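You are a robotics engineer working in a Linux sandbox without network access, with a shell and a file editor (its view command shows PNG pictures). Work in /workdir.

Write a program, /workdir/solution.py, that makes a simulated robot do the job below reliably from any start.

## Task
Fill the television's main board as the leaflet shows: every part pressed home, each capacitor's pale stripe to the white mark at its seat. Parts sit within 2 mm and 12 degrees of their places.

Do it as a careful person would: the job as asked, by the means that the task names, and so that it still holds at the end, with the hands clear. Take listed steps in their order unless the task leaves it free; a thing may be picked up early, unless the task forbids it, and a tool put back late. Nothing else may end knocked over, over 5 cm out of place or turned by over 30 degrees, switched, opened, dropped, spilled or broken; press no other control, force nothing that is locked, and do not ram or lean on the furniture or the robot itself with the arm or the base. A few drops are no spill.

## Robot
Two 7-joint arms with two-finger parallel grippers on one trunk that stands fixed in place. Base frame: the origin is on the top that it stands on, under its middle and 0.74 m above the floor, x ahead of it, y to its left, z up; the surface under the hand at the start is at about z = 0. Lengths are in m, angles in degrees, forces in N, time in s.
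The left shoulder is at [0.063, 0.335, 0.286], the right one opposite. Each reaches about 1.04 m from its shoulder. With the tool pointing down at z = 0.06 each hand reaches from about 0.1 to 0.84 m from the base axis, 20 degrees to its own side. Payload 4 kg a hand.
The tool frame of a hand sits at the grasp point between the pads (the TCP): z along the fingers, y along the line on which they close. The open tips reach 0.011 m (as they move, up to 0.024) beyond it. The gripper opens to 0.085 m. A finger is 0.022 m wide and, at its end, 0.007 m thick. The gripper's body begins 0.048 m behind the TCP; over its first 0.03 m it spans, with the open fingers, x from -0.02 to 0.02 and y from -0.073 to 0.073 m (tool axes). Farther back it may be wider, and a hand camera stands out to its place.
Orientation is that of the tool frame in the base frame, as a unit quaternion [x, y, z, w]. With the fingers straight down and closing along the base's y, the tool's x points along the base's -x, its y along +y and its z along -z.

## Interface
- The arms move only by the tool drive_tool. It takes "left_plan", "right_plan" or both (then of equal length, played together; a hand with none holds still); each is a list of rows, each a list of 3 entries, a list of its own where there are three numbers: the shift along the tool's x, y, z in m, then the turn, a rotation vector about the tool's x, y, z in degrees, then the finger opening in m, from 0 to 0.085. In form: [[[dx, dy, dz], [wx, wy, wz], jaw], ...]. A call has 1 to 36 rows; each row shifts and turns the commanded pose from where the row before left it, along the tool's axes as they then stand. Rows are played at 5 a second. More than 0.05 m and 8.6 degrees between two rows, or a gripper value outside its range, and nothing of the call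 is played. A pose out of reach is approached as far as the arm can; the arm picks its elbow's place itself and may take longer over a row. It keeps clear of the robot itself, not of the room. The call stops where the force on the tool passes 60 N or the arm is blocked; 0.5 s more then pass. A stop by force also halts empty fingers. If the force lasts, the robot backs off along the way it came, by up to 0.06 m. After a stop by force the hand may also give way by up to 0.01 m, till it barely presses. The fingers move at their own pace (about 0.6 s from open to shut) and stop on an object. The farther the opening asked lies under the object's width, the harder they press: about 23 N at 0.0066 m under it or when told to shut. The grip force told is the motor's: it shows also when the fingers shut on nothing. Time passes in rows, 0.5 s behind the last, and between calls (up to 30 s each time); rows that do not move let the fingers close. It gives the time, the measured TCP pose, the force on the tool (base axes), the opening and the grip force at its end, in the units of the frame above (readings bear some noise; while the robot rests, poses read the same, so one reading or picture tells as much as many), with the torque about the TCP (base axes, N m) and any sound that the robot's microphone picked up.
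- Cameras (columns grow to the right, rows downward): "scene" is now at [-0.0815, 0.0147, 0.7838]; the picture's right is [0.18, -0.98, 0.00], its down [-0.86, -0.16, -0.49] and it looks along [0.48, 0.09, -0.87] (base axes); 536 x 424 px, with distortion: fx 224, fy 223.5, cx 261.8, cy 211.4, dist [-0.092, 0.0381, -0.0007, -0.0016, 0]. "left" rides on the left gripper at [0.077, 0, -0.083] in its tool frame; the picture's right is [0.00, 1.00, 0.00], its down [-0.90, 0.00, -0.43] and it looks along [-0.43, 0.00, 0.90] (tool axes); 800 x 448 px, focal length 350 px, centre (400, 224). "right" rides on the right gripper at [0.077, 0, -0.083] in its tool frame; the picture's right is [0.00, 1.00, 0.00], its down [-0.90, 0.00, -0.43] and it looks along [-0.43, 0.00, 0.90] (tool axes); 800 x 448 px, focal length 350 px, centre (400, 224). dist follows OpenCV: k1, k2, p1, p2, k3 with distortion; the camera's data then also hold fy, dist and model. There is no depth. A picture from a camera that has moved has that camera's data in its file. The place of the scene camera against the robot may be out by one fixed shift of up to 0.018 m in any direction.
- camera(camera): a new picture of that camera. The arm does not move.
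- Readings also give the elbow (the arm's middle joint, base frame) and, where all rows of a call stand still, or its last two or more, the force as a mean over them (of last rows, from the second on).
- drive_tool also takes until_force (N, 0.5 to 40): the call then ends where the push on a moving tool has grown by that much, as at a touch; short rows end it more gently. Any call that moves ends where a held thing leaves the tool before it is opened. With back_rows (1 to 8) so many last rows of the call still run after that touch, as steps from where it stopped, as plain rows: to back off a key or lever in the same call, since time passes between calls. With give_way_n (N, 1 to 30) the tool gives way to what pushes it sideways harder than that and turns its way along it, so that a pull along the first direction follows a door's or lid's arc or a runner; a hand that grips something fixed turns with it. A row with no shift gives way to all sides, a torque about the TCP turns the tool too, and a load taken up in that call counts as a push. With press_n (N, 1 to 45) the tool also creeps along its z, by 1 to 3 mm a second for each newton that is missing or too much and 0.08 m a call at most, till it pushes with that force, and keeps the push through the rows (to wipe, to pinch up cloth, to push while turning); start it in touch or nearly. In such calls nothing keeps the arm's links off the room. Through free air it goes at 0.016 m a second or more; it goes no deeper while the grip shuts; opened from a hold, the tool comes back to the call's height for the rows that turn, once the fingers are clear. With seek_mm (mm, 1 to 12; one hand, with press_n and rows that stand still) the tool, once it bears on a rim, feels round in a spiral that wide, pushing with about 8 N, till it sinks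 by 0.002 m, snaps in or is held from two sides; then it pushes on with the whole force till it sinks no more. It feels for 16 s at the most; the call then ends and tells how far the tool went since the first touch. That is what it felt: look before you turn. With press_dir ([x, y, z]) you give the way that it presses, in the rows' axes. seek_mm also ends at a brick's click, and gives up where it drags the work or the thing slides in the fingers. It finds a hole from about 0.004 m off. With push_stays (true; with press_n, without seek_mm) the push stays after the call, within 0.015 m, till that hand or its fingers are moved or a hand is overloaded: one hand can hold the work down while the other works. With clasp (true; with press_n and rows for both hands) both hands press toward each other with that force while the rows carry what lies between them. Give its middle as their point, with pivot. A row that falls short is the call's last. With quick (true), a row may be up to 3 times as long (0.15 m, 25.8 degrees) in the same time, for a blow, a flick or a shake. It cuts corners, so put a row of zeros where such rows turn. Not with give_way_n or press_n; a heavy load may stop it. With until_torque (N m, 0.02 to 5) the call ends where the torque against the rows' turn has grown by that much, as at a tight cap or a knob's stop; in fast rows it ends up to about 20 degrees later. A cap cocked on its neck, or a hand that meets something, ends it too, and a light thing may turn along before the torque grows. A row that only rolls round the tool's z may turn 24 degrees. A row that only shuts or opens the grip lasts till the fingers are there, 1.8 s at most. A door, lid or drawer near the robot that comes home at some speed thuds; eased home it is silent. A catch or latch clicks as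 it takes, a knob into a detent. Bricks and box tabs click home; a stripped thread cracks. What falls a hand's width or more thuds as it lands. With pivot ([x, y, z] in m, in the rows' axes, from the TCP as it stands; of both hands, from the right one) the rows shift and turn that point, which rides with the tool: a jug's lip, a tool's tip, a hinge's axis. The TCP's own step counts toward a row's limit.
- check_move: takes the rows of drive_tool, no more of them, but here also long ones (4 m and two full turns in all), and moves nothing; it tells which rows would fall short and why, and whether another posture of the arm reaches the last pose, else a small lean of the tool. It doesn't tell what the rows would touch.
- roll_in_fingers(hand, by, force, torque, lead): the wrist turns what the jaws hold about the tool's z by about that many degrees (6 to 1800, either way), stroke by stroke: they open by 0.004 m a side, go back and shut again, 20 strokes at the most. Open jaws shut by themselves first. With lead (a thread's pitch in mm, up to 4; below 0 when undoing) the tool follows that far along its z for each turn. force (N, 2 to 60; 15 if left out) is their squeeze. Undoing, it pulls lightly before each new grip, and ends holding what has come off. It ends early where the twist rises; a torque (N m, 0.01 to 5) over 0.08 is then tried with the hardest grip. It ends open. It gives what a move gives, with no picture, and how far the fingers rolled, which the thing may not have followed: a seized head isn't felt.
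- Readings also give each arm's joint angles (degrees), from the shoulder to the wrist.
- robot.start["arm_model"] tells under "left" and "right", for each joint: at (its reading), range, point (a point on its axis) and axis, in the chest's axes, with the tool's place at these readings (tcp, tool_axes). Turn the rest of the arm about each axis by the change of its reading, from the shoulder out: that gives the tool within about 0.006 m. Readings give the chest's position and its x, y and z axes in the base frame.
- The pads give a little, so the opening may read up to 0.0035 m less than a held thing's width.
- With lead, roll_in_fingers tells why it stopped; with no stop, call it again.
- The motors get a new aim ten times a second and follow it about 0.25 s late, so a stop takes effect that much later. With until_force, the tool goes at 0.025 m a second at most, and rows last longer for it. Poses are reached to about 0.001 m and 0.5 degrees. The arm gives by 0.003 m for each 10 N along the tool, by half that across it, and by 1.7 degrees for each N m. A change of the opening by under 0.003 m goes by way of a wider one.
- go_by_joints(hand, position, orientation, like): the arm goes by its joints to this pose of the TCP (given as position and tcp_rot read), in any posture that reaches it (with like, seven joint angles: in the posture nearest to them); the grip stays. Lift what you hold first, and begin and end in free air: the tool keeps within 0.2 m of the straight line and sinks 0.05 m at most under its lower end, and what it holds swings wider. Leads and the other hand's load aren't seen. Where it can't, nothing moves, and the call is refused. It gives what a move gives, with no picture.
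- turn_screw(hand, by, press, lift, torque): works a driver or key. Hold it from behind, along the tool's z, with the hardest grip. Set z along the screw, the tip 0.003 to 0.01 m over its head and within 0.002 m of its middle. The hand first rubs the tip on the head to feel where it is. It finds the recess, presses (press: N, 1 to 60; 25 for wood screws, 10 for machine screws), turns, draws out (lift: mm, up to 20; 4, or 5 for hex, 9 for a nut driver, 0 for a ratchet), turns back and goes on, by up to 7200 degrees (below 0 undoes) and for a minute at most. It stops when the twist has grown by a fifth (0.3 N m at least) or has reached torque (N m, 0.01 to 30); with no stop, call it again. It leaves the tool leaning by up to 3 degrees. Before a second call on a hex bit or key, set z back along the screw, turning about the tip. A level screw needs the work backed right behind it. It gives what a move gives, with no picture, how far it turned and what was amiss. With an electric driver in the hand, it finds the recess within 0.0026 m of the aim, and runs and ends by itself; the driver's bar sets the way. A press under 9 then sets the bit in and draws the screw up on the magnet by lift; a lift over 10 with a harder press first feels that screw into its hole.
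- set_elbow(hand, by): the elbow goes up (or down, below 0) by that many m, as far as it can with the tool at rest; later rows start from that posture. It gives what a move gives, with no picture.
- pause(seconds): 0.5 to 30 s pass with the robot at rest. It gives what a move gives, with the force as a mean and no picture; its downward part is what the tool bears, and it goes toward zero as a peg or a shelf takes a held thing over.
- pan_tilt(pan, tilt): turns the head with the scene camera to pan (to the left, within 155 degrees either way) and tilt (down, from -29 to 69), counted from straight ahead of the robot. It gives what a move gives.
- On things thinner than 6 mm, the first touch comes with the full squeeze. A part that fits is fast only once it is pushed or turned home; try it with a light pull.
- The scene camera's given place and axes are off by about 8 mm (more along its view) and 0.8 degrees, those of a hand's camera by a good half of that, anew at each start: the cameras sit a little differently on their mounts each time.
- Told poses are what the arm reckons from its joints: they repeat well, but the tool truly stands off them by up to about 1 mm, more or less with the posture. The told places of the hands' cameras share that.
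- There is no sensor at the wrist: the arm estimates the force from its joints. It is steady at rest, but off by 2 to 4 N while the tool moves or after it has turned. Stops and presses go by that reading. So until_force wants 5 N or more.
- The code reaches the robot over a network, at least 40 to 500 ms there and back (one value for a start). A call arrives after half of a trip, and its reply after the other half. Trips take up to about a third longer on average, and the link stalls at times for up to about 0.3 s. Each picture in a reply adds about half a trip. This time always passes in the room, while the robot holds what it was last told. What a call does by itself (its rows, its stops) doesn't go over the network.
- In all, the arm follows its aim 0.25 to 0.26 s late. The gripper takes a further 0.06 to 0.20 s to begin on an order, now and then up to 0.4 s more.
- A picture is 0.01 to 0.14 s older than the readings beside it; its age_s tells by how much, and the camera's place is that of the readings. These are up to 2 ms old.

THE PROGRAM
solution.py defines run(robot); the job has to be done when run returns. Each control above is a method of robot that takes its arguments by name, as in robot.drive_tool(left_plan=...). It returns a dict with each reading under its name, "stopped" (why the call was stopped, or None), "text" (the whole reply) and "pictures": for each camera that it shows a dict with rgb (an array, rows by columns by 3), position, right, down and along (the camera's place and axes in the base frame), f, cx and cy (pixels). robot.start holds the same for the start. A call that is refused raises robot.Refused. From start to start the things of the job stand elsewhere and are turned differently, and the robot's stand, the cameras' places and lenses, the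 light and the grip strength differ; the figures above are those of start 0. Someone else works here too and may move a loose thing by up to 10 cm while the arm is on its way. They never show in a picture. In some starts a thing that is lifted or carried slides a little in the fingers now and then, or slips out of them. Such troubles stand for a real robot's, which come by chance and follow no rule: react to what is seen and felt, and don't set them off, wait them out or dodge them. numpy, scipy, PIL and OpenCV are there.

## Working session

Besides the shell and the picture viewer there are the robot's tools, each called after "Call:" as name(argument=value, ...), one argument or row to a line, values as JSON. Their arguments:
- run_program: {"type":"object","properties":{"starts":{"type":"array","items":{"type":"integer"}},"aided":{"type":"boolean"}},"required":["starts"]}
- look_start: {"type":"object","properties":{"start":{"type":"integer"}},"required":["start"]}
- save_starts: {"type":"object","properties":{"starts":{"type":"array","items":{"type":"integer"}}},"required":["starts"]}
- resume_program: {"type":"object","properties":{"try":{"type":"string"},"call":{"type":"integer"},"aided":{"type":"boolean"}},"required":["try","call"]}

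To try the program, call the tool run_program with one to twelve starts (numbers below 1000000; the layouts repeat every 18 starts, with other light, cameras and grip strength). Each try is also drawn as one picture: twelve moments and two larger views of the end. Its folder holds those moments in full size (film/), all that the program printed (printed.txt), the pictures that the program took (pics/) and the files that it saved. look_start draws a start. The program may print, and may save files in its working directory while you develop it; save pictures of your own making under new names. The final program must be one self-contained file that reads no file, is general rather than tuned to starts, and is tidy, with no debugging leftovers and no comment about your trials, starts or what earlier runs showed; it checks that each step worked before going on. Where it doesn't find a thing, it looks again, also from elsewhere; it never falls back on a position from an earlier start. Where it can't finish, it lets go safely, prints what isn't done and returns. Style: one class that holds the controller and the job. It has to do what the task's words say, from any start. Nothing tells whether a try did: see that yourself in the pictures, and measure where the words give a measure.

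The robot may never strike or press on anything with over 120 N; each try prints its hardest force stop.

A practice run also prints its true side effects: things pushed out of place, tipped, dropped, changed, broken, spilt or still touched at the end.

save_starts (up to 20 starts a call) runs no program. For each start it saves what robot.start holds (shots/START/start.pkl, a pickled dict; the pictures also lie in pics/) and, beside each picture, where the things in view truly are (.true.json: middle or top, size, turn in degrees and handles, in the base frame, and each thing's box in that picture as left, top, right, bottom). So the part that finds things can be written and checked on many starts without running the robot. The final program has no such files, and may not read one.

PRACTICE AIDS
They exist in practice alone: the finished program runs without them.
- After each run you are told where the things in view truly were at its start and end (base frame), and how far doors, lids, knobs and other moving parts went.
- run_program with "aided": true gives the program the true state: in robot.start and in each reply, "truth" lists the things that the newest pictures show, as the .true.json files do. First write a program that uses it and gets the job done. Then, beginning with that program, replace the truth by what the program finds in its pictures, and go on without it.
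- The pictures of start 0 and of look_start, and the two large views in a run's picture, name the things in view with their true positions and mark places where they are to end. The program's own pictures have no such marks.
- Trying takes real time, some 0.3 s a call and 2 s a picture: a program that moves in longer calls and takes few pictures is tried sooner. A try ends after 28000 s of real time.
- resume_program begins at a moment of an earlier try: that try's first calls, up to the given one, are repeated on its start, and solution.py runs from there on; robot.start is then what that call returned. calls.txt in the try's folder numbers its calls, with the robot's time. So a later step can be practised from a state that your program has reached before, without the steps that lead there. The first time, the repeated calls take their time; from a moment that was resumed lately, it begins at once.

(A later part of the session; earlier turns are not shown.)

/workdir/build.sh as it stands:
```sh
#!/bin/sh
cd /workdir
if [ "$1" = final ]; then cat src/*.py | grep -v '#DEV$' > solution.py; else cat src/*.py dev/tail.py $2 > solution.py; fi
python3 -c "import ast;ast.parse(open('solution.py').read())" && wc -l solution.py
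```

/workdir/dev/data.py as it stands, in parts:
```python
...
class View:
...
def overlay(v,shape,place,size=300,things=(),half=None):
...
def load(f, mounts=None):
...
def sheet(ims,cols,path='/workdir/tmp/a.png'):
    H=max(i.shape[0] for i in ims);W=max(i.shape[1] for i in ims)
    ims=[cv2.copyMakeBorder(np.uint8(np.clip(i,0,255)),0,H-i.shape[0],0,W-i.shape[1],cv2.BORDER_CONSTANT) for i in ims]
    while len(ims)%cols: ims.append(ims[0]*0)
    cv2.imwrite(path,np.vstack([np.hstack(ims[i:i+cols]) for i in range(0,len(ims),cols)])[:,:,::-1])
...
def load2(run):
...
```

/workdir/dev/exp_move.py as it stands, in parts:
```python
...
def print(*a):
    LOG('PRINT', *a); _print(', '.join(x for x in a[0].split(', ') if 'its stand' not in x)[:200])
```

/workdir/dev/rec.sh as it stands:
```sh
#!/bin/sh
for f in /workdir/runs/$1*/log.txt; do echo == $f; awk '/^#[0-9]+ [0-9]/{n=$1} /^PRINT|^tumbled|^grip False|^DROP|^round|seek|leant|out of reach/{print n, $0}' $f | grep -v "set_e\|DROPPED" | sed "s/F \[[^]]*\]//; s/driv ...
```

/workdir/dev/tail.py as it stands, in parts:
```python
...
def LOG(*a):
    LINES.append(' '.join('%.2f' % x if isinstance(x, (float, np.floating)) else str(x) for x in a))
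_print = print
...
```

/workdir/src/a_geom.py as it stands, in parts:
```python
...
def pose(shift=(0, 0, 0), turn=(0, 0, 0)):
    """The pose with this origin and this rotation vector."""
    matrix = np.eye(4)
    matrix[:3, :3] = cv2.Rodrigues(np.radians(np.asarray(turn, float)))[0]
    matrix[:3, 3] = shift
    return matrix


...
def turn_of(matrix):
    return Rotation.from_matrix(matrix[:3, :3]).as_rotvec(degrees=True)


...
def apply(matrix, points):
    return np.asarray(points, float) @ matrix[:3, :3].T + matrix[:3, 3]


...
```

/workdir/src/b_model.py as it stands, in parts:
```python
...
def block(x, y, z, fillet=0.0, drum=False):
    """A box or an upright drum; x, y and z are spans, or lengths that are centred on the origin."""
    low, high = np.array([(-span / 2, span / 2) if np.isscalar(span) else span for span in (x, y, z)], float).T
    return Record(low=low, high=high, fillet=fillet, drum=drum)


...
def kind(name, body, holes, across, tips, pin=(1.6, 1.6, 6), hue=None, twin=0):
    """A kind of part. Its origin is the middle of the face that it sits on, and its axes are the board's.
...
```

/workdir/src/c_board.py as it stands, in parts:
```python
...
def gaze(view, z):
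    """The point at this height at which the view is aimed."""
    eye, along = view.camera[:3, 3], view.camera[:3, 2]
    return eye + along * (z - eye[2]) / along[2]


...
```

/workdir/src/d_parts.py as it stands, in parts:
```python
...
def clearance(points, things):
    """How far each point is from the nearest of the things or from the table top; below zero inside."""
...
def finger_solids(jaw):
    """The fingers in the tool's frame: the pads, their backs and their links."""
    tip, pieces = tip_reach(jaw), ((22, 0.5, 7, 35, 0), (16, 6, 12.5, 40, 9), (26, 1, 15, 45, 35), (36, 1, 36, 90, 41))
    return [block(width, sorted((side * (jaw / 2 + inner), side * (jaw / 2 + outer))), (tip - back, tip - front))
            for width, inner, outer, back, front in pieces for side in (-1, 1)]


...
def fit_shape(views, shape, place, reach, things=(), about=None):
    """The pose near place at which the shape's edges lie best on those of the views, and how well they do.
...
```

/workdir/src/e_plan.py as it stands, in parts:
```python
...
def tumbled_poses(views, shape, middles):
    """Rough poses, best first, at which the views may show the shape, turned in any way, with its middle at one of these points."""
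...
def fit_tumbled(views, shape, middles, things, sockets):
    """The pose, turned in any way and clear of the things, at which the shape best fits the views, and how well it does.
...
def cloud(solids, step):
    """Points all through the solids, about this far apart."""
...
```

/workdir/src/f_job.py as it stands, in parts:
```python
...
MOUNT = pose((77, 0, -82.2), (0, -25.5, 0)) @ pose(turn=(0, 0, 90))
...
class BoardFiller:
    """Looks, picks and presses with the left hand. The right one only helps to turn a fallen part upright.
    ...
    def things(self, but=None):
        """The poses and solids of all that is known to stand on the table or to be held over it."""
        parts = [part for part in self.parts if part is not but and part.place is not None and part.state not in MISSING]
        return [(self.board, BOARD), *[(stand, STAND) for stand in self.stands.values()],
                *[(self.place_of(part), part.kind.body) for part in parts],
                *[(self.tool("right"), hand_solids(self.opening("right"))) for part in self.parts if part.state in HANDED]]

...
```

Call:
run_program(
  starts=[112,113,114,115,116,117,2008,3053,4172,5019,6244,7327],
)

```text
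start 112: the program ran to its end; ended at 486 s after 301 calls; force stops 0; side effects: none; picture: runs/023_start112/film.png
truly, at the start (base frame, m): main board middle [0.409, 0.111, 0.015], turned -138.0 degrees; fuse carrier middle [0.157, 0.014, 0.018], turned -127.0 degrees; fuse carrier middle [0.131, -0.133, 0.018], turned -127.0 degrees; coil can middle [0.474, 0.337, 0.021], turned -135.0 degrees; coil can middle [0.569, 0.336, 0.021], turned -135.0 degrees; relay middle [0.117, -0.039, 0.021], turned -127.0 degrees; delay line middle [0.568, 0.431, 0.024], turned -135.0 degrees; short capacitor middle [0.211, -0.028, 0.025], turned -127.0 degrees; short capacitor middle [0.077, -0.091, 0.025], turned -127.0 degrees; yellow signal card middle [0.571, 0.241, 0.031], turned -135.0 degrees; blue signal card middle [0.616, 0.383, 0.031], turned -135.0 degrees; red signal card middle [0.617, 0.288, 0.031], turned -135.0 degrees; green signal card middle [0.523, 0.289, 0.031], turned -135.0 degrees; tall capacitor middle [0.171, -0.08, 0.03], turned -127.0 degrees; tall capacitor middle [0.265, -0.069, 0.03], turned -127.0 degrees; tuner can middle [0.521, 0.384, 0.035], turned -135.0 degrees
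truly, at the end (base frame, m): main board middle [0.409, 0.111, 0.015], turned -138.0 degrees; fuse carrier middle [0.309, 0.105, 0.025], turned -138.0 degrees; fuse carrier middle [0.283, 0.082, 0.025], turned -138.0 degrees; coil can middle [0.403, 0.118, 0.028], turned -138.0 degrees; coil can middle [0.43, 0.142, 0.028], turned -138.0 degrees; relay middle [0.403, 0.188, 0.028], turned -138.0 degrees; delay line middle [0.442, 0.224, 0.031], turned -138.0 degrees; short capacitor middle [0.371, 0.158, 0.032], turned -138.0 degrees; short capacitor middle [0.34, 0.129, 0.032], turned -138.0 degrees; yellow signal card middle [0.528, 0.145, 0.048], turned -138.0 degrees; blue signal card middle [0.503, 0.122, 0.048], turned -138.0 degrees; red signal card middle [0.478, 0.1, 0.048], turned -138.0 degrees; green signal card middle [0.452, 0.077, 0.048], turned -138.0 degrees; tall capacitor middle [0.364, 0.082, 0.037], turned -138.0 degrees; tall capacitor middle [0.329, 0.05, 0.037], turned -138.0 degrees; tuner can middle [0.475, 0.182, 0.042], turned -138.0 degrees
All parts are pressed home.

start 113: the program ran to its end; ended at 560 s after 305 calls; force stops 0; side effects: none; picture: runs/023_start113/film.png
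truly, at the start (base frame, m): main board middle [0.391, 0.116, 0.015], turned -133.0 degrees; fuse carrier middle [0.181, 0.025, 0.018], turned -135.0 degrees; fuse carrier middle [0.135, -0.116, 0.018], turned -135.0 degrees; coil can middle [0.474, 0.337, 0.021], turned -135.0 degrees; coil can middle [0.569, 0.336, 0.021], turned -135.0 degrees; relay middle [0.134, -0.021, 0.021], turned -135.0 degrees; delay line middle [0.568, 0.431, 0.024], turned -135.0 degrees; short capacitor middle [0.229, -0.023, 0.025], turned -135.0 degrees; short capacitor middle [0.087, -0.067, 0.025], turned -135.0 degrees; yellow signal card middle [0.571, 0.241, 0.031], turned -135.0 degrees; blue signal card middle [0.616, 0.383, 0.031], turned -135.0 degrees; red signal card middle [0.617, 0.288, 0.031], turned -135.0 degrees; green signal card middle [0.523, 0.289, 0.031], turned -135.0 degrees; tall capacitor middle [0.182, -0.069, 0.03], turned -135.0 degrees; tall capacitor middle [0.276, -0.072, 0.03], turned -135.0 degrees; tuner can middle [0.521, 0.384, 0.035], turned -135.0 degrees
truly, at the end (base frame, m): main board middle [0.391, 0.116, 0.015], turned -133.0 degrees; fuse carrier middle [0.293, 0.102, 0.025], turned -133.0 degrees; fuse carrier middle [0.269, 0.076, 0.025], turned -133.0 degrees; coil can middle [0.385, 0.122, 0.028], turned -133.0 degrees; coil can middle [0.41, 0.148, 0.028], turned -133.0 degrees; relay middle [0.379, 0.193, 0.028], turned -133.0 degrees; delay line middle [0.415, 0.231, 0.031], turned -133.0 degrees; short capacitor middle [0.35, 0.16, 0.032], turned -133.0 degrees; short capacitor middle [0.321, 0.129, 0.032], turned -133.0 degrees; yellow signal card middle [0.508, 0.16, 0.048], turned -133.0 degrees; blue signal card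 middle [0.484, 0.135, 0.048], turned -133.0 degrees; red signal card middle [0.461, 0.111, 0.048], turned -133.0 degrees; green signal card middle [0.438, 0.086, 0.048], turned -133.0 degrees; tall capacitor middle [0.35, 0.083, 0.037], turned -133.0 degrees; tall capacitor middle [0.317, 0.049, 0.037], turned -133.0 degrees; tuner can middle [0.451, 0.192, 0.042], turned -133.0 degrees
All parts are pressed home.

start 114: the program ran to its end; ended at 491 s after 299 calls; force stops 0; side effects: none; picture: runs/023_start114/film.png
truly, at the start (base frame, m): main board middle [0.317, 0.119, 0.015], turned -139.0 degrees; fuse carrier middle [0.131, -0.008, 0.018], turned -136.0 degrees; fuse carrier middle [0.085, -0.149, 0.018], turned -136.0 degrees; coil can middle [0.439, 0.302, 0.021], turned -135.0 degrees; coil can middle [0.534, 0.301, 0.021], turned -135.0 degrees; relay middle [0.084, -0.054, 0.021], turned -136.0 degrees; delay line middle [0.532, 0.395, 0.024], turned -135.0 degrees; short capacitor middle [0.179, -0.057, 0.025], turned -136.0 degrees; short capacitor middle [0.037, -0.101, 0.025], turned -136.0 degrees; yellow signal card middle [0.535, 0.206, 0.031], turned -135.0 degrees; blue signal card middle [0.581, 0.347, 0.031], turned -135.0 degrees; red signal card middle [0.582, 0.252, 0.031], turned -135.0 degrees; green signal card middle [0.487, 0.254, 0.031], turned -135.0 degrees; tall capacitor middle [0.132, -0.103, 0.03], turned -136.0 degrees; tall capacitor middle [0.227, -0.105, 0.03], turned -136.0 degrees; tuner can middle [0.486, 0.349, 0.035], turned -135.0 degrees
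truly, at the end (base frame, m): main board middle [0.317, 0.119, 0.015], turned -139.0 degrees; fuse carrier middle [0.218, 0.115, 0.025], turned -139.0 degrees; fuse carrier middle [0.192, 0.092, 0.025], turned -139.0 degrees; coil can middle [0.312, 0.126, 0.028], turned -139.0 degrees; coil can middle [0.339, 0.15, 0.028], turned -139.0 degrees; relay middle [0.312, 0.197, 0.028], turned -139.0 degrees; delay line middle [0.352, 0.232, 0.031], turned -139.0 degrees; short capacitor middle [0.28, 0.166, 0.032], turned -139.0 degrees; short capacitor middle [0.249, 0.139, 0.032], turned -139.0 degrees; yellow signal card middle [0.438, 0.152, 0.048], turned -139.0 degrees; blue signal card middle [0.412, 0.13, 0.048], turned -139.0 degrees; red signal card middle [0.386, 0.107, 0.048], turned -139.0 degrees; green signal card middle [0.361, 0.085, 0.048], turned -139.0 degrees; tall capacitor middle [0.273, 0.091, 0.037], turned -139.0 degrees; tall capacitor middle [0.237, 0.059, 0.037], turned -139.0 degrees; tuner can middle [0.384, 0.189, 0.042], turned -139.0 degrees
All parts are pressed home.

start 115: the program ran to its end; ended at 504 s after 296 calls; force stops 0; side effects: none; picture: runs/023_start115/film.png
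truly, at the start (base frame, m): main board middle [0.364, 0.133, 0.015], turned -126.0 degrees; fuse carrier middle [0.165, 0.028, 0.018], turned -135.0 degrees; fuse carrier middle [0.119, -0.114, 0.018], turned -135.0 degrees; coil can middle [0.474, 0.337, 0.021], turned -135.0 degrees; coil can middle [0.569, 0.336, 0.021], turned -135.0 degrees; relay middle [0.118, -0.019, 0.021], turned -135.0 degrees; delay line middle [0.568, 0.431, 0.024], turned -135.0 degrees; short capacitor middle [0.213, -0.021, 0.025], turned -135.0 degrees; short capacitor middle [0.071, -0.066, 0.025], turned -135.0 degrees; yellow signal card middle [0.571, 0.241, 0.031], turned -135.0 degrees; blue signal card middle [0.616, 0.383, 0.031], turned -135.0 degrees; red signal card middle [0.617, 0.288, 0.031], turned -135.0 degrees; green signal card middle [0.523, 0.289, 0.031], turned -135.0 degrees; tall capacitor middle [0.166, -0.067, 0.03], turned -135.0 degrees; tall capacitor middle [0.261, -0.069, 0.03], turned -135.0 degrees; tuner can middle [0.521, 0.384, 0.035], turned -135.0 degrees
truly, at the end (base frame, m): main board middle [0.365, 0.133, 0.015], turned -126.0 degrees; fuse carrier middle [0.268, 0.107, 0.025], turned -126.0 degrees; fuse carrier middle [0.248, 0.078, 0.025], turned -126.0 degrees; coil can middle [0.357, 0.138, 0.028], turned -126.0 degrees; coil can middle [0.379, 0.168, 0.028], turned -126.0 degrees; relay middle [0.342, 0.208, 0.028], turned -126.0 degrees; delay line middle [0.374, 0.25, 0.031], turned -126.0 degrees; short capacitor middle [0.318, 0.171, 0.032], turned -126.0 degrees; short capacitor middle [0.293, 0.137, 0.032], turned -126.0 degrees; yellow signal card middle [0.474, 0.191, 0.048], turned -126.0 degrees; blue signal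 card middle [0.454, 0.164, 0.048], turned -126.0 degrees; red signal card middle [0.434, 0.136, 0.048], turned -126.0 degrees; green signal card middle [0.414, 0.109, 0.048], turned -126.0 degrees; tall capacitor middle [0.327, 0.096, 0.037], turned -126.0 degrees; tall capacitor middle [0.299, 0.057, 0.037], turned -126.0 degrees; tuner can middle [0.414, 0.215, 0.042], turned -126.0 degrees
All parts are pressed home.

start 116: the program ran to its end; ended at 494 s after 298 calls; force stops 0; side effects: none; picture: runs/023_start116/film.png
truly, at the start (base frame, m): main board middle [0.346, 0.058, 0.015], turned -135.0 degrees; fuse carrier middle [0.129, -0.008, 0.018], turned -135.0 degrees; fuse carrier middle [0.084, -0.149, 0.018], turned -135.0 degrees; coil can middle [0.448, 0.301, 0.021], turned -137.0 degrees; coil can middle [0.542, 0.296, 0.021], turned -137.0 degrees; relay middle [0.083, -0.054, 0.021], turned -135.0 degrees; delay line middle [0.544, 0.391, 0.024], turned -137.0 degrees; short capacitor middle [0.177, -0.056, 0.025], turned -135.0 degrees; short capacitor middle [0.036, -0.101, 0.025], turned -135.0 degrees; yellow signal card middle [0.541, 0.202, 0.031], turned -137.0 degrees; blue signal card middle [0.591, 0.341, 0.031], turned -137.0 degrees; red signal card middle [0.589, 0.247, 0.031], turned -137.0 degrees; green signal card middle [0.494, 0.251, 0.031], turned -137.0 degrees; tall capacitor middle [0.131, -0.103, 0.03], turned -135.0 degrees; tall capacitor middle [0.226, -0.104, 0.03], turned -135.0 degrees; tuner can middle [0.496, 0.346, 0.035], turned -137.0 degrees
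truly, at the end (base frame, m): main board middle [0.346, 0.058, 0.015], turned -135.0 degrees; fuse carrier middle [0.247, 0.047, 0.025], turned -135.0 degrees; fuse carrier middle [0.223, 0.022, 0.025], turned -135.0 degrees; coil can middle [0.34, 0.065, 0.028], turned -135.0 degrees; coil can middle [0.365, 0.09, 0.028], turned -135.0 degrees; relay middle [0.336, 0.135, 0.028], turned -135.0 degrees; delay line middle [0.373, 0.173, 0.031], turned -135.0 degrees; short capacitor middle [0.306, 0.102, 0.032], turned -135.0 degrees; short capacitor middle [0.276, 0.073, 0.032], turned -135.0 degrees; yellow signal card middle [0.464, 0.099, 0.048], turned -135.0 degrees; blue signal card middle [0.44, 0.075, 0.048], turned -135.0 degrees; red signal card middle [0.416, 0.051, 0.048], turned -135.0 degrees; green signal card middle [0.392, 0.027, 0.048], turned -135.0 degrees; tall capacitor middle [0.304, 0.027, 0.037], turned -135.0 degrees; tall capacitor middle [0.27, -0.007, 0.037], turned -135.0 degrees; tuner can middle [0.408, 0.132, 0.042], turned -135.0 degrees
All parts are pressed home.

start 117: the program ran to its end; ended at 497 s after 300 calls; force stops 0; side effects: none; picture: runs/023_start117/film.png
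truly, at the start (base frame, m): main board middle [0.325, 0.026, 0.015], turned -129.0 degrees; fuse carrier middle [0.094, -0.043, 0.018], turned -135.0 degrees; fuse carrier middle [0.049, -0.185, 0.018], turned -135.0 degrees; coil can middle [0.417, 0.261, 0.021], turned -142.0 degrees; coil can middle [0.511, 0.249, 0.021], turned -142.0 degrees; relay middle [0.047, -0.09, 0.021], turned -135.0 degrees; delay line middle [0.521, 0.343, 0.024], turned -142.0 degrees; short capacitor middle [0.142, -0.091, 0.025], turned -135.0 degrees; short capacitor middle [0.001, -0.136, 0.025], turned -135.0 degrees; yellow signal card middle [0.502, 0.155, 0.031], turned -142.0 degrees; blue signal card middle [0.563, 0.29, 0.031], turned -142.0 degrees; red signal card middle [0.553, 0.196, 0.031], turned -142.0 degrees; green signal card middle [0.459, 0.208, 0.031], turned -142.0 degrees; tall capacitor middle [0.095, -0.138, 0.03], turned -135.0 degrees; tall capacitor middle [0.19, -0.139, 0.03], turned -135.0 degrees; tuner can middle [0.469, 0.302, 0.035], turned -142.0 degrees
truly, at the end (base frame, m): main board middle [0.325, 0.026, 0.015], turned -129.0 degrees; fuse carrier middle [0.228, 0.004, 0.025], turned -129.0 degrees; fuse carrier middle [0.206, -0.023, 0.025], turned -129.0 degrees; coil can middle [0.318, 0.032, 0.028], turned -129.0 degrees; coil can middle [0.341, 0.06, 0.028], turned -129.0 degrees; relay middle [0.306, 0.102, 0.028], turned -129.0 degrees; delay line middle [0.34, 0.143, 0.031], turned -129.0 degrees; short capacitor middle [0.28, 0.066, 0.032], turned -129.0 degrees; short capacitor middle [0.254, 0.033, 0.032], turned -129.0 degrees; yellow signal card middle [0.438, 0.079, 0.048], turned -129.0 degrees; blue signal card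 middle [0.416, 0.053, 0.048], turned -129.0 degrees; red signal card middle [0.395, 0.026, 0.048], turned -129.0 degrees; green signal card middle [0.374, 0.0, 0.048], turned -129.0 degrees; tall capacitor middle [0.286, -0.01, 0.037], turned -129.0 degrees; tall capacitor middle [0.256, -0.047, 0.037], turned -129.0 degrees; tuner can middle [0.378, 0.106, 0.042], turned -129.0 degrees
All parts are pressed home.

start 2008: the program ran to its end; ended at 1358 s after 847 calls; force stops 0; side effects: none; picture: runs/023_start2008/film.png
truly, at the start (base frame, m): main board middle [0.303, 0.057, 0.015], turned -139.0 degrees; fuse carrier middle [0.094, -0.043, 0.018], turned -135.0 degrees; fuse carrier middle [0.049, -0.185, 0.018], turned -135.0 degrees; coil can middle [0.411, 0.26, 0.021], turned -139.0 degrees; coil can middle [0.505, 0.252, 0.021], turned -139.0 degrees; relay middle [0.047, -0.09, 0.021], turned -135.0 degrees; delay line middle [0.511, 0.346, 0.024], turned -139.0 degrees; short capacitor middle [0.142, -0.091, 0.025], turned -135.0 degrees; short capacitor middle [0.001, -0.136, 0.025], turned -135.0 degrees; yellow signal card middle [0.5, 0.157, 0.031], turned -139.0 degrees; blue signal card middle [0.555, 0.295, 0.031], turned -139.0 degrees; red signal card middle [0.55, 0.2, 0.031], turned -139.0 degrees; green signal card middle [0.455, 0.209, 0.031], turned -139.0 degrees; tall capacitor middle [0.095, -0.138, 0.03], turned -135.0 degrees; tall capacitor middle [0.19, -0.139, 0.03], turned -135.0 degrees; tuner can middle [0.461, 0.303, 0.035], turned -139.0 degrees
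truly, at the end (base frame, m): main board middle [0.303, 0.056, 0.015], turned -139.0 degrees; fuse carrier middle [0.203, 0.051, 0.025], turned -139.0 degrees; fuse carrier middle [0.177, 0.028, 0.025], turned -139.0 degrees; coil can middle [0.297, 0.063, 0.028], turned -139.0 degrees; coil can middle [0.324, 0.087, 0.028], turned -139.0 degrees; relay middle [0.297, 0.134, 0.028], turned -139.0 degrees; delay line middle [0.337, 0.169, 0.031], turned -139.0 degrees; short capacitor middle [0.265, 0.103, 0.032], turned -139.0 degrees; short capacitor middle [0.234, 0.076, 0.032], turned -139.0 degrees; yellow signal card middle [0.423, 0.09, 0.048], turned -139.0 degrees; blue signal card middle [0.397, 0.067, 0.048], turned -139.0 degrees; red signal card middle [0.372, 0.045, 0.048], turned -139.0 degrees; green signal card middle [0.346, 0.022, 0.048], turned -139.0 degrees; tall capacitor middle [0.258, 0.028, 0.037], turned -139.0 degrees; tall capacitor middle [0.222, -0.004, 0.037], turned -139.0 degrees; tuner can middle [0.369, 0.127, 0.042], turned -139.0 degrees
yellow signal card: it slipped out of the fingers
yellow signal card: the right hand did not close on it
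yellow signal card: the right hand did not close on it
yellow signal card: the right hand did not close on it
yellow signal card: the right hand did not close on it
yellow signal card: the right hand did not close on it
yellow signal card: the right hand did not close on it
yellow signal card: the right hand did not close on it
All parts are pressed home.

start 3053: the program ran to its end; ended at 697 s after 427 calls; force stops 0; side effects: none; picture: runs/023_start3053/film.png
truly, at the start (base frame, m): main board middle [0.309, 0.118, 0.015], turned -126.0 degrees; fuse carrier middle [0.129, -0.008, 0.018], turned -135.0 degrees; fuse carrier middle [0.084, -0.149, 0.018], turned -135.0 degrees; coil can middle [0.449, 0.288, 0.021], turned -135.0 degrees; coil can middle [0.544, 0.287, 0.021], turned -135.0 degrees; relay middle [0.083, -0.054, 0.021], turned -135.0 degrees; delay line middle [0.542, 0.381, 0.024], turned -135.0 degrees; short capacitor middle [0.177, -0.056, 0.025], turned -135.0 degrees; short capacitor middle [0.036, -0.101, 0.025], turned -135.0 degrees; yellow signal card middle [0.545, 0.192, 0.031], turned -135.0 degrees; blue signal card middle [0.591, 0.333, 0.031], turned -135.0 degrees; red signal card middle [0.592, 0.239, 0.031], turned -135.0 degrees; green signal card middle [0.497, 0.24, 0.031], turned -135.0 degrees; tall capacitor middle [0.131, -0.103, 0.03], turned -135.0 degrees; tall capacitor middle [0.226, -0.104, 0.03], turned -135.0 degrees; tuner can middle [0.496, 0.335, 0.035], turned -135.0 degrees
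truly, at the end (base frame, m): main board middle [0.309, 0.118, 0.015], turned -126.0 degrees; fuse carrier middle [0.213, 0.091, 0.025], turned -126.0 degrees; fuse carrier middle [0.192, 0.063, 0.025], turned -126.0 degrees; coil can middle [0.302, 0.124, 0.028], turned -126.0 degrees; coil can middle [0.323, 0.153, 0.028], turned -126.0 degrees; relay middle [0.286, 0.193, 0.028], turned -126.0 degrees; delay line middle [0.318, 0.235, 0.031], turned -126.0 degrees; short capacitor middle [0.262, 0.156, 0.032], turned -126.0 degrees; short capacitor middle [0.237, 0.122, 0.032], turned -126.0 degrees; yellow signal card middle [0.419, 0.177, 0.048], turned -126.0 degrees; blue signal card middle [0.399, 0.149, 0.048], turned -126.0 degrees; red signal card middle [0.379, 0.122, 0.048], turned -126.0 degrees; green signal card middle [0.359, 0.094, 0.048], turned -126.0 degrees; tall capacitor middle [0.272, 0.08, 0.037], turned -126.0 degrees; tall capacitor middle [0.243, 0.042, 0.037], turned -126.0 degrees; tuner can middle [0.358, 0.201, 0.042], turned -126.0 degrees
tall capacitor: it slipped out of the fingers
All parts are pressed home.

start 4172: the program ran to its end; ended at 514 s after 301 calls; force stops 0; side effects: none; picture: runs/023_start4172/film.png
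truly, at the start (base frame, m): main board middle [0.343, 0.168, 0.015], turned -139.0 degrees; fuse carrier middle [0.168, 0.021, 0.018], turned -134.0 degrees; fuse carrier middle [0.127, -0.121, 0.018], turned -134.0 degrees; coil can middle [0.483, 0.326, 0.021], turned -136.0 degrees; coil can middle [0.578, 0.323, 0.021], turned -136.0 degrees; relay middle [0.123, -0.027, 0.021], turned -134.0 degrees; delay line middle [0.579, 0.418, 0.024], turned -136.0 degrees; short capacitor middle [0.218, -0.026, 0.025], turned -134.0 degrees; short capacitor middle [0.077, -0.074, 0.025], turned -134.0 degrees; yellow signal card middle [0.578, 0.228, 0.031], turned -136.0 degrees; blue signal card middle [0.626, 0.369, 0.031], turned -136.0 degrees; red signal card middle [0.625, 0.274, 0.031], turned -136.0 degrees; green signal card middle [0.531, 0.277, 0.031], turned -136.0 degrees; tall capacitor middle [0.172, -0.074, 0.03], turned -134.0 degrees; tall capacitor middle [0.267, -0.073, 0.03], turned -134.0 degrees; tuner can middle [0.531, 0.372, 0.035], turned -136.0 degrees
truly, at the end (base frame, m): main board middle [0.343, 0.167, 0.015], turned -139.0 degrees; fuse carrier middle [0.244, 0.162, 0.025], turned -139.0 degrees; fuse carrier middle [0.217, 0.139, 0.025], turned -139.0 degrees; coil can middle [0.337, 0.174, 0.028], turned -139.0 degrees; coil can middle [0.364, 0.198, 0.028], turned -139.0 degrees; relay middle [0.337, 0.245, 0.028], turned -139.0 degrees; delay line middle [0.377, 0.28, 0.031], turned -139.0 degrees; short capacitor middle [0.305, 0.214, 0.032], turned -139.0 degrees; short capacitor middle [0.274, 0.187, 0.032], turned -139.0 degrees; yellow signal card middle [0.463, 0.201, 0.048], turned -139.0 degrees; blue signal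 card middle [0.437, 0.178, 0.048], turned -139.0 degrees; red signal card middle [0.412, 0.156, 0.048], turned -139.0 degrees; green signal card middle [0.386, 0.133, 0.048], turned -139.0 degrees; tall capacitor middle [0.299, 0.139, 0.037], turned -139.0 degrees; tall capacitor middle [0.262, 0.107, 0.037], turned -139.0 degrees; tuner can middle [0.409, 0.238, 0.042], turned -139.0 degrees
All parts are pressed home.

start 5019: the program ran to its end; ended at 580 s after 296 calls; force stops 0; side effects: none; picture: runs/023_start5019/film.png
truly, at the start (base frame, m): main board middle [0.329, 0.101, 0.015], turned -137.0 degrees; fuse carrier middle [0.14, -0.011, 0.018], turned -137.0 degrees; fuse carrier middle [0.089, -0.151, 0.018], turned -137.0 degrees; coil can middle [0.443, 0.281, 0.021], turned -136.0 degrees; coil can middle [0.538, 0.277, 0.021], turned -136.0 degrees; relay middle [0.091, -0.056, 0.021], turned -137.0 degrees; delay line middle [0.539, 0.372, 0.024], turned -136.0 degrees; short capacitor middle [0.186, -0.061, 0.025], turned -137.0 degrees; short capacitor middle [0.043, -0.101, 0.025], turned -137.0 degrees; yellow signal card middle [0.537, 0.183, 0.031], turned -136.0 degrees; blue signal card middle [0.586, 0.323, 0.031], turned -136.0 degrees; red signal card middle [0.585, 0.228, 0.031], turned -136.0 degrees; green signal card middle [0.49, 0.232, 0.031], turned -136.0 degrees; tall capacitor middle [0.138, -0.106, 0.03], turned -137.0 degrees; tall capacitor middle [0.232, -0.111, 0.03], turned -137.0 degrees; tuner can middle [0.491, 0.327, 0.035], turned -136.0 degrees
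truly, at the end (base frame, m): main board middle [0.329, 0.101, 0.015], turned -137.0 degrees; fuse carrier middle [0.229, 0.094, 0.025], turned -137.0 degrees; fuse carrier middle [0.204, 0.07, 0.025], turned -137.0 degrees; coil can middle [0.323, 0.108, 0.028], turned -137.0 degrees; coil can middle [0.349, 0.132, 0.028], turned -137.0 degrees; relay middle [0.321, 0.179, 0.028], turned -137.0 degrees; delay line middle [0.36, 0.215, 0.031], turned -137.0 degrees; short capacitor middle [0.29, 0.147, 0.032], turned -137.0 degrees; short capacitor middle [0.259, 0.119, 0.032], turned -137.0 degrees; yellow signal card middle [0.448, 0.137, 0.048], turned -137.0 degrees; blue signal card middle [0.423, 0.114, 0.048], turned -137.0 degrees; red signal card middle [0.398, 0.091, 0.048], turned -137.0 degrees; green signal card middle [0.373, 0.068, 0.048], turned -137.0 degrees; tall capacitor middle [0.285, 0.072, 0.037], turned -137.0 degrees; tall capacitor middle [0.25, 0.039, 0.037], turned -137.0 degrees; tuner can middle [0.393, 0.173, 0.042], turned -137.0 degrees
All parts are pressed home.

start 6244: the program ran to its end; ended at 508 s after 310 calls; force stops 0; side effects: none; picture: runs/023_start6244/film.png
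truly, at the start (base frame, m): main board middle [0.291, 0.077, 0.015], turned -130.0 degrees; fuse carrier middle [0.094, -0.043, 0.018], turned -135.0 degrees; fuse carrier middle [0.049, -0.185, 0.018], turned -135.0 degrees; coil can middle [0.405, 0.269, 0.021], turned -136.0 degrees; coil can middle [0.499, 0.266, 0.021], turned -136.0 degrees; relay middle [0.047, -0.09, 0.021], turned -135.0 degrees; delay line middle [0.499, 0.361, 0.024], turned -136.0 degrees; short capacitor middle [0.142, -0.091, 0.025], turned -135.0 degrees; short capacitor middle [0.001, -0.136, 0.025], turned -135.0 degrees; yellow signal card middle [0.499, 0.171, 0.031], turned -136.0 degrees; blue signal card middle [0.547, 0.312, 0.031], turned -136.0 degrees; red signal card middle [0.547, 0.217, 0.031], turned -136.0 degrees; green signal card middle [0.452, 0.22, 0.031], turned -136.0 degrees; tall capacitor middle [0.095, -0.138, 0.03], turned -135.0 degrees; tall capacitor middle [0.19, -0.139, 0.03], turned -135.0 degrees; tuner can middle [0.452, 0.315, 0.035], turned -136.0 degrees
truly, at the end (base frame, m): main board middle [0.291, 0.077, 0.015], turned -130.0 degrees; fuse carrier middle [0.194, 0.057, 0.025], turned -130.0 degrees; fuse carrier middle [0.171, 0.03, 0.025], turned -130.0 degrees; coil can middle [0.284, 0.083, 0.028], turned -130.0 degrees; coil can middle [0.307, 0.111, 0.028], turned -130.0 degrees; relay middle [0.274, 0.153, 0.028], turned -130.0 degrees; delay line middle [0.308, 0.194, 0.031], turned -130.0 degrees; short capacitor middle [0.247, 0.118, 0.032], turned -130.0 degrees; short capacitor middle [0.22, 0.086, 0.032], turned -130.0 degrees; yellow signal card middle [0.405, 0.128, 0.048], turned -130.0 degrees; blue signal card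 middle [0.383, 0.102, 0.048], turned -130.0 degrees; red signal card middle [0.361, 0.076, 0.048], turned -130.0 degrees; green signal card middle [0.339, 0.05, 0.048], turned -130.0 degrees; tall capacitor middle [0.252, 0.042, 0.037], turned -130.0 degrees; tall capacitor middle [0.221, 0.006, 0.037], turned -130.0 degrees; tuner can middle [0.346, 0.157, 0.042], turned -130.0 degrees
All parts are pressed home.

start 7327: the program ran to its end; ended at 494 s after 299 calls; force stops 0; side effects: none; picture: runs/023_start7327/film.png
truly, at the start (base frame, m): main board middle [0.34, 0.157, 0.015], turned -132.0 degrees; fuse carrier middle [0.181, 0.008, 0.018], turned -133.0 degrees; fuse carrier middle [0.142, -0.135, 0.018], turned -133.0 degrees; coil can middle [0.474, 0.337, 0.021], turned -135.0 degrees; coil can middle [0.569, 0.336, 0.021], turned -135.0 degrees; relay middle [0.137, -0.04, 0.021], turned -133.0 degrees; delay line middle [0.568, 0.431, 0.024], turned -135.0 degrees; short capacitor middle [0.231, -0.038, 0.025], turned -133.0 degrees; short capacitor middle [0.092, -0.089, 0.025], turned -133.0 degrees; yellow signal card middle [0.571, 0.241, 0.031], turned -135.0 degrees; blue signal card middle [0.616, 0.383, 0.031], turned -135.0 degrees; red signal card middle [0.617, 0.288, 0.031], turned -135.0 degrees; green signal card middle [0.523, 0.289, 0.031], turned -135.0 degrees; tall capacitor middle [0.187, -0.086, 0.03], turned -133.0 degrees; tall capacitor middle [0.281, -0.084, 0.03], turned -133.0 degrees; tuner can middle [0.521, 0.384, 0.035], turned -135.0 degrees
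truly, at the end (base frame, m): main board middle [0.34, 0.157, 0.015], turned -132.0 degrees; fuse carrier middle [0.242, 0.141, 0.025], turned -132.0 degrees; fuse carrier middle [0.219, 0.115, 0.025], turned -132.0 degrees; coil can middle [0.334, 0.163, 0.028], turned -132.0 degrees; coil can middle [0.358, 0.19, 0.028], turned -132.0 degrees; relay middle [0.326, 0.234, 0.028], turned -132.0 degrees; delay line middle [0.362, 0.273, 0.031], turned -132.0 degrees; short capacitor middle [0.298, 0.199, 0.032], turned -132.0 degrees; short capacitor middle [0.27, 0.168, 0.032], turned -132.0 degrees; yellow signal card middle [0.456, 0.204, 0.048], turned -132.0 degrees; blue signal card middle [0.433, 0.179, 0.048], turned -132.0 degrees; red signal card middle [0.41, 0.153, 0.048], turned -132.0 degrees; green signal card middle [0.387, 0.128, 0.048], turned -132.0 degrees; tall capacitor middle [0.299, 0.124, 0.037], turned -132.0 degrees; tall capacitor middle [0.267, 0.088, 0.037], turned -132.0 degrees; tuner can middle [0.398, 0.235, 0.042], turned -132.0 degrees
All parts are pressed home.
```

```bash
cd /workdir; sed -n '1,2p;165,168p' runs/023_start2008/calls.txt | cut -c1-200; grep -n "right" runs/023_start2008/calls.txt | sed -n '4,12p' | cut -c1-160; ls runs/023_start2008/pics | sed -n '80,110p' | grep png | tr '\n' ' '
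```

```text
1 3.2 s go_by_joints
2 6.5 s go_by_joints
165 281.3 s check_move
166 281.4 s check_move
167 281.6 s check_move
168 281.8 s check_move
162_left.png 165_left.png 170_left.png 178_left.png 180_left.png 183_left.png 188_left.png 191_left.png 208_left.png 211_left.png 214_left.png 217_left.png 236_left.png 239_left.png 242_left.png 246_left.png 
```

```bash
cd /workdir && sed -n '176,206p' runs/023_start2008/calls.txt | awk '{printf "%s:%s ",$1,substr($4,1,3)}'; ls runs/023_start2008/pics | grep png | sed -n '38,52p' | tr '\n' ' '; cat > tmp/t.py <<'EOF'
exec(open('dev/data.py').read())
F=sorted(glob.glob('runs/023_start2008/pics/*left.png'))
C=[l.split()[0] for l in open('runs/023_start2008/calls.txt') if 'camera' in l];print(len(F),len(C),C[38:52])
k=len(F)-len(C);i=[j for j,c in enumerate(C) if 170<int(c)<215]
sheet([cv2.imread(F[j+k])[100:400,270:530,::-1] for j in i[-3:]],3)
EOF
python3 tmp/t.py
```

```text
176:cam 177:che 178:dri 179:cam 180:che 181:dri 182:cam 183:che 184:dri 185:cam 186:set 187:dri 188:che 189:che 190:che 191:che 192:che 193:che 194:che 195:che 196:che 197:che 198:che 199:che 200:che 201:che 202:dri 203:cam 204:che 205:dri 206:cam 152_left.png 160_left.png 162_left.png 165_left.png 170_left.png 178_left.png 180_left.png 183_left.png 188_left.png 191_left.png 208_left.png 211_left.png 214_left.png 217_left.png 236_left.png 147 146 ['141', '148', '150', '153', '157', '160', '176', '179', '182', '185', '203', '206', '209', '212']
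```

View /workdir/tmp/a.png

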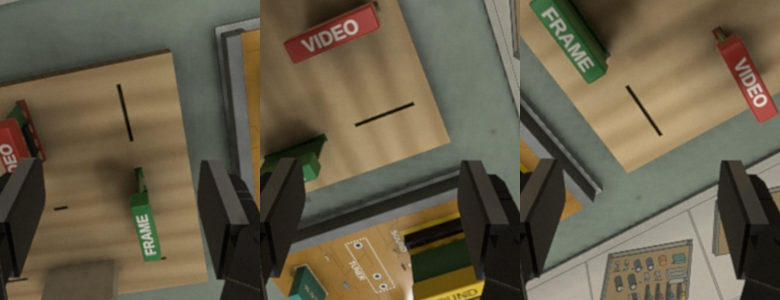

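```bash
cd /workdir && cat > dev/exp_upto.py <<'EOF'

def upto_install(self, part):
    if [p is part for p in self.parts].index(True) > 8 or hasattr(part, 'tried'): return
    part.tried = 1; INSTALL(self, part)
INSTALL, BoardFiller.install = BoardFiller.install, upto_install
def spy_take_over(self):
    self.robot.camera(camera='left'); self.robot.camera(camera='right'); TAKE(self)
TAKE, BoardFiller.take_over = BoardFiller.take_over, spy_take_over
def print(*a):
    LOG('PRINT', *a); _print(', '.join(x for x in a[0].split(', ') if 'its stand' not in x)[:200])
EOF
./build.sh dev dev/exp_upto.py
```

```text
1356 solution.py
```

Call:
run_program(
  starts=[2008],
  aided=true,
)

```text
start 2008: the program ran to its end; ended at 293 s after 168 calls; force stops 0; side effects: none; picture: runs/024_start2008/film.png
truly, at the start (base frame, m): main board middle [0.303, 0.057, 0.015], turned -139.0 degrees; fuse carrier middle [0.094, -0.043, 0.018], turned -135.0 degrees; fuse carrier middle [0.049, -0.185, 0.018], turned -135.0 degrees; coil can middle [0.411, 0.26, 0.021], turned -139.0 degrees; coil can middle [0.505, 0.252, 0.021], turned -139.0 degrees; relay middle [0.047, -0.09, 0.021], turned -135.0 degrees; delay line middle [0.511, 0.346, 0.024], turned -139.0 degrees; short capacitor middle [0.142, -0.091, 0.025], turned -135.0 degrees; short capacitor middle [0.001, -0.136, 0.025], turned -135.0 degrees; yellow signal card middle [0.5, 0.157, 0.031], turned -139.0 degrees; blue signal card middle [0.555, 0.295, 0.031], turned -139.0 degrees; red signal card middle [0.55, 0.2, 0.031], turned -139.0 degrees; green signal card middle [0.455, 0.209, 0.031], turned -139.0 degrees; tall capacitor middle [0.095, -0.138, 0.03], turned -135.0 degrees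; tall capacitor middle [0.19, -0.139, 0.03], turned -135.0 degrees; tuner can middle [0.461, 0.303, 0.035], turned -139.0 degrees
truly, at the end (base frame, m): main board middle [0.303, 0.057, 0.015], turned -139.0 degrees; fuse carrier middle [0.203, 0.051, 0.025], turned -139.0 degrees; fuse carrier middle [0.177, 0.028, 0.025], turned -139.0 degrees; coil can middle [0.297, 0.063, 0.028], turned -139.0 degrees; coil can middle [0.324, 0.087, 0.028], turned -139.0 degrees; relay middle [0.297, 0.134, 0.028], turned -139.0 degrees; delay line middle [0.337, 0.169, 0.031], turned -139.0 degrees; short capacitor middle [0.265, 0.103, 0.032], turned -139.0 degrees; short capacitor middle [0.234, 0.076, 0.032], turned -139.0 degrees; yellow signal card middle [0.423, 0.09, 0.048], turned -139.0 degrees; blue signal card middle [0.554, 0.295, 0.031], turned -139.0 degrees; red signal card middle [0.548, 0.2, 0.031], turned -139.0 degrees; green signal card middle [0.454, 0.209, 0.031], turned -139.0 degrees; tall capacitor middle [0.096, -0.137, 0.03], turned -135.0 degrees; tall capacitor middle [0.19, -0.139, 0.03], turned -135.0 degrees; tuner can middle [0.46, 0.304, 0.035], turned -139.0 degrees

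t 293.3 calls 168 pics 44 real 353 cpu 16
```

```bash
cd /workdir && dev/rec.sh 024 120 | head -24
```

```text
== /workdir/runs/024_start2008/log.txt
#168 PRINT Not done: blue signal card (in its stand), red signal card (in its stand), green signal card (in its stand), 
```

```bash
cd /workdir && awk '$4=="go_by_joints" && $1>20{print $1; exit}' runs/023_start2008/calls.txt > tmp/n; n=$(cat tmp/n); sed -n "$((n-8)),$((n+10))p" runs/023_start2008/calls.txt | awk '{printf "%s:%s(%s) ",$1,substr($4,1,3),$2}'; cat > solution.py <<'EOF'
def run(robot):
    for h in ("left", "right"):
        print(h, [robot.start[h + k] for k in ("_position", "_tcp_rot", "_width", "_grip_force")])
        robot.camera(camera=h)
EOF
```

```text
377:cam(556.8) 378:dri(570.1) 379:che(570.9) 380:dri(575.6) 381:cam(575.8) 382:dri(579.0) 383:dri(580.7) 384:dri(585.8) 385:go_(588.4) 386:go_(590.9) 387:go_(593.3) 388:dri(595.0) 389:dri(596.7) 390:dri(600.3) 391:dri(601.6) 392:dri(602.9) 393:dri(604.3) 394:dri(605.9) 395:go_(608.4) 
```

Call:
resume_program(
  try="023_start2008",
  call=391,
  aided=true,
)

```text
start 2008: the program ran to its end; ended at 602 s after 2 calls; force stops 0; side effects: mb sound is still touched; picture: runs/025_start2008/film.png
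truly, at the start (base frame, m): main board middle [0.303, 0.057, 0.015], turned -139.0 degrees; fuse carrier middle [0.094, -0.043, 0.018], turned -135.0 degrees; fuse carrier middle [0.049, -0.185, 0.018], turned -135.0 degrees; coil can middle [0.411, 0.26, 0.021], turned -139.0 degrees; coil can middle [0.505, 0.252, 0.021], turned -139.0 degrees; relay middle [0.047, -0.09, 0.021], turned -135.0 degrees; delay line middle [0.511, 0.346, 0.024], turned -139.0 degrees; short capacitor middle [0.142, -0.091, 0.025], turned -135.0 degrees; short capacitor middle [0.001, -0.136, 0.025], turned -135.0 degrees; yellow signal card middle [0.5, 0.157, 0.031], turned -139.0 degrees; blue signal card middle [0.555, 0.295, 0.031], turned -139.0 degrees; red signal card middle [0.55, 0.2, 0.031], turned -139.0 degrees; green signal card middle [0.455, 0.209, 0.031], turned -139.0 degrees; tall capacitor middle [0.095, -0.138, 0.03], turned -135.0 degrees; tall capacitor middle [0.19, -0.139, 0.03], turned -135.0 degrees; tuner can middle [0.461, 0.303, 0.035], turned -139.0 degrees
truly, at the end (base frame, m): main board middle [0.303, 0.057, 0.015], turned -139.0 degrees; fuse carrier middle [0.203, 0.051, 0.025], turned -139.0 degrees; fuse carrier middle [0.177, 0.028, 0.025], turned -139.0 degrees; coil can middle [0.297, 0.063, 0.028], turned -139.0 degrees; coil can middle [0.324, 0.087, 0.028], turned -139.0 degrees; relay middle [0.297, 0.134, 0.028], turned -139.0 degrees; delay line middle [0.337, 0.169, 0.031], turned -139.0 degrees; short capacitor middle [0.265, 0.103, 0.032], turned -139.0 degrees; short capacitor middle [0.234, 0.076, 0.032], turned -139.0 degrees; yellow signal card middle [0.47, 0.349, 0.18], turned -30.0 degrees; blue signal card middle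 [0.554, 0.295, 0.031], turned -139.0 degrees; green signal card middle [0.454, 0.209, 0.031], turned -139.0 degrees; tall capacitor middle [0.096, -0.137, 0.03], turned -135.0 degrees; tall capacitor middle [0.19, -0.139, 0.03], turned -135.0 degrees; tuner can middle [0.46, 0.304, 0.035], turned -139.0 degrees; heat sink middle [0.6, 0.241, 0.032], turned -139.0 degrees
left [[0.4699, 0.349, 0.1847], [0.967, -0.256, -0.002, 0.0], 0.0489, 19.9]
right [[0.4932, 0.3154, 0.1619], [-0.671, 0.226, -0.136, 0.693], 0.0, 15.9]
```

```bash
cd /workdir && ./build.sh final; cat > tmp/t.py <<'EOF'
exec(open('dev/data.py').read())
F=sorted(glob.glob('runs/023_start2008/pics/*left.png'))
C=[int(l.split()[0]) for l in open('runs/023_start2008/calls.txt') if 'camera' in l]
G=sorted(glob.glob('runs/025*/pics/*.png'))[-2:];print(G)
sheet([cv2.imread(f)[130:430,250:550,::-1] for f in [F[C.index(381)+1]]+G],3)
EOF
python3 tmp/t.py
```

```text
1294 solution.py
['runs/025_start2008/pics/437_left.png', 'runs/025_start2008/pics/438_right.png']
```

View /workdir/tmp/a.png

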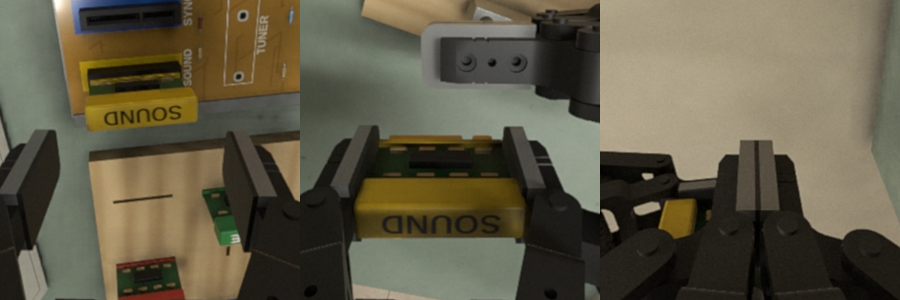

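```bash
cd /workdir && cat > tmp/t.py <<'EOF'
exec(open('dev/data.py').read())
import json
F=sorted(glob.glob('runs/023_start2008/pics/*left.png'))
C=[int(l.split()[0]) for l in open('runs/023_start2008/calls.txt') if 'camera' in l]
j=load2('024_start2008')[-3].job;p=j.parts[8]
def view(c,jaw=60):
    f=F[C.index(c)+1];d=json.load(open(f[:-3]+'json'))
    told=pose(np.multiply(d['position'],1000),turn_of(np.transpose([d[n] for n in ('right','down','along')])));tool=told@inv(MOUNT)
    return View(rgb8=cv2.imread(f)[...,::-1].copy(),told=told,camera=told@j.mount_error,tool=tool,focal=d['f'],centre=np.array([d['cx'],d['cy']])-.5,fingers=[(tool,finger_solids(jaw))])
V=[view(c) for c in (176,179,182,185)];c=gaze(V[0],20);T=j.things(p);print(c,[x for x in C if 185<x<382])
m=c+cloud([block(44,44,(-14,50))],2.5)
P,q=fit_tumbled(V,p.kind,m,T,(apply(j.board,p.seat[:3,3]),apply(j.stands[p.stand],p.cell)));print(q,apply(P,p.kind.middle),P[2,:3])
for R in tumbled_poses(V,p.kind,m)[:5]:
    G,q=fit_shape(V,p.kind,R,(3,3,3,12,12,12),T,R@pose(p.kind.middle));print(round(q,2),apply(G,p.kind.middle),G[2,:3],clearance(apply(G,cloud(p.kind.body,8)),T).min().round(1))
sheet([overlay(v,p.kind,P,200,T) for v in V+[view(381)]],5)
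EOF
python3 tmp/t.py
```

```text
[426.59 100.62  20.  ] [203, 206, 209, 212, 230, 233, 236, 239, 242, 258, 261, 264, 267, 285, 288, 291, 294, 298, 314, 317, 320, 323, 341, 344, 347, 350, 368, 371, 374, 377, 381]
0.49798533 [422.01  89.28  43.06] [-0.04  0.   -1.  ]
0.56 [425.13  93.71  23.75] [0.21 0.01 0.98] -9.4
0.56 [425.25  93.64  23.68] [-0.21 -0.01  0.98] -9.4
0.53 [425.55  92.55  17.01] [-0.39 -0.08  0.92] -9.1
0.53 [425.92  92.31  17.01] [0.39 0.09 0.92] -9.1
0.52 [417.68  88.07  37.52] [ 0.3   0.   -0.95] -4.8
```

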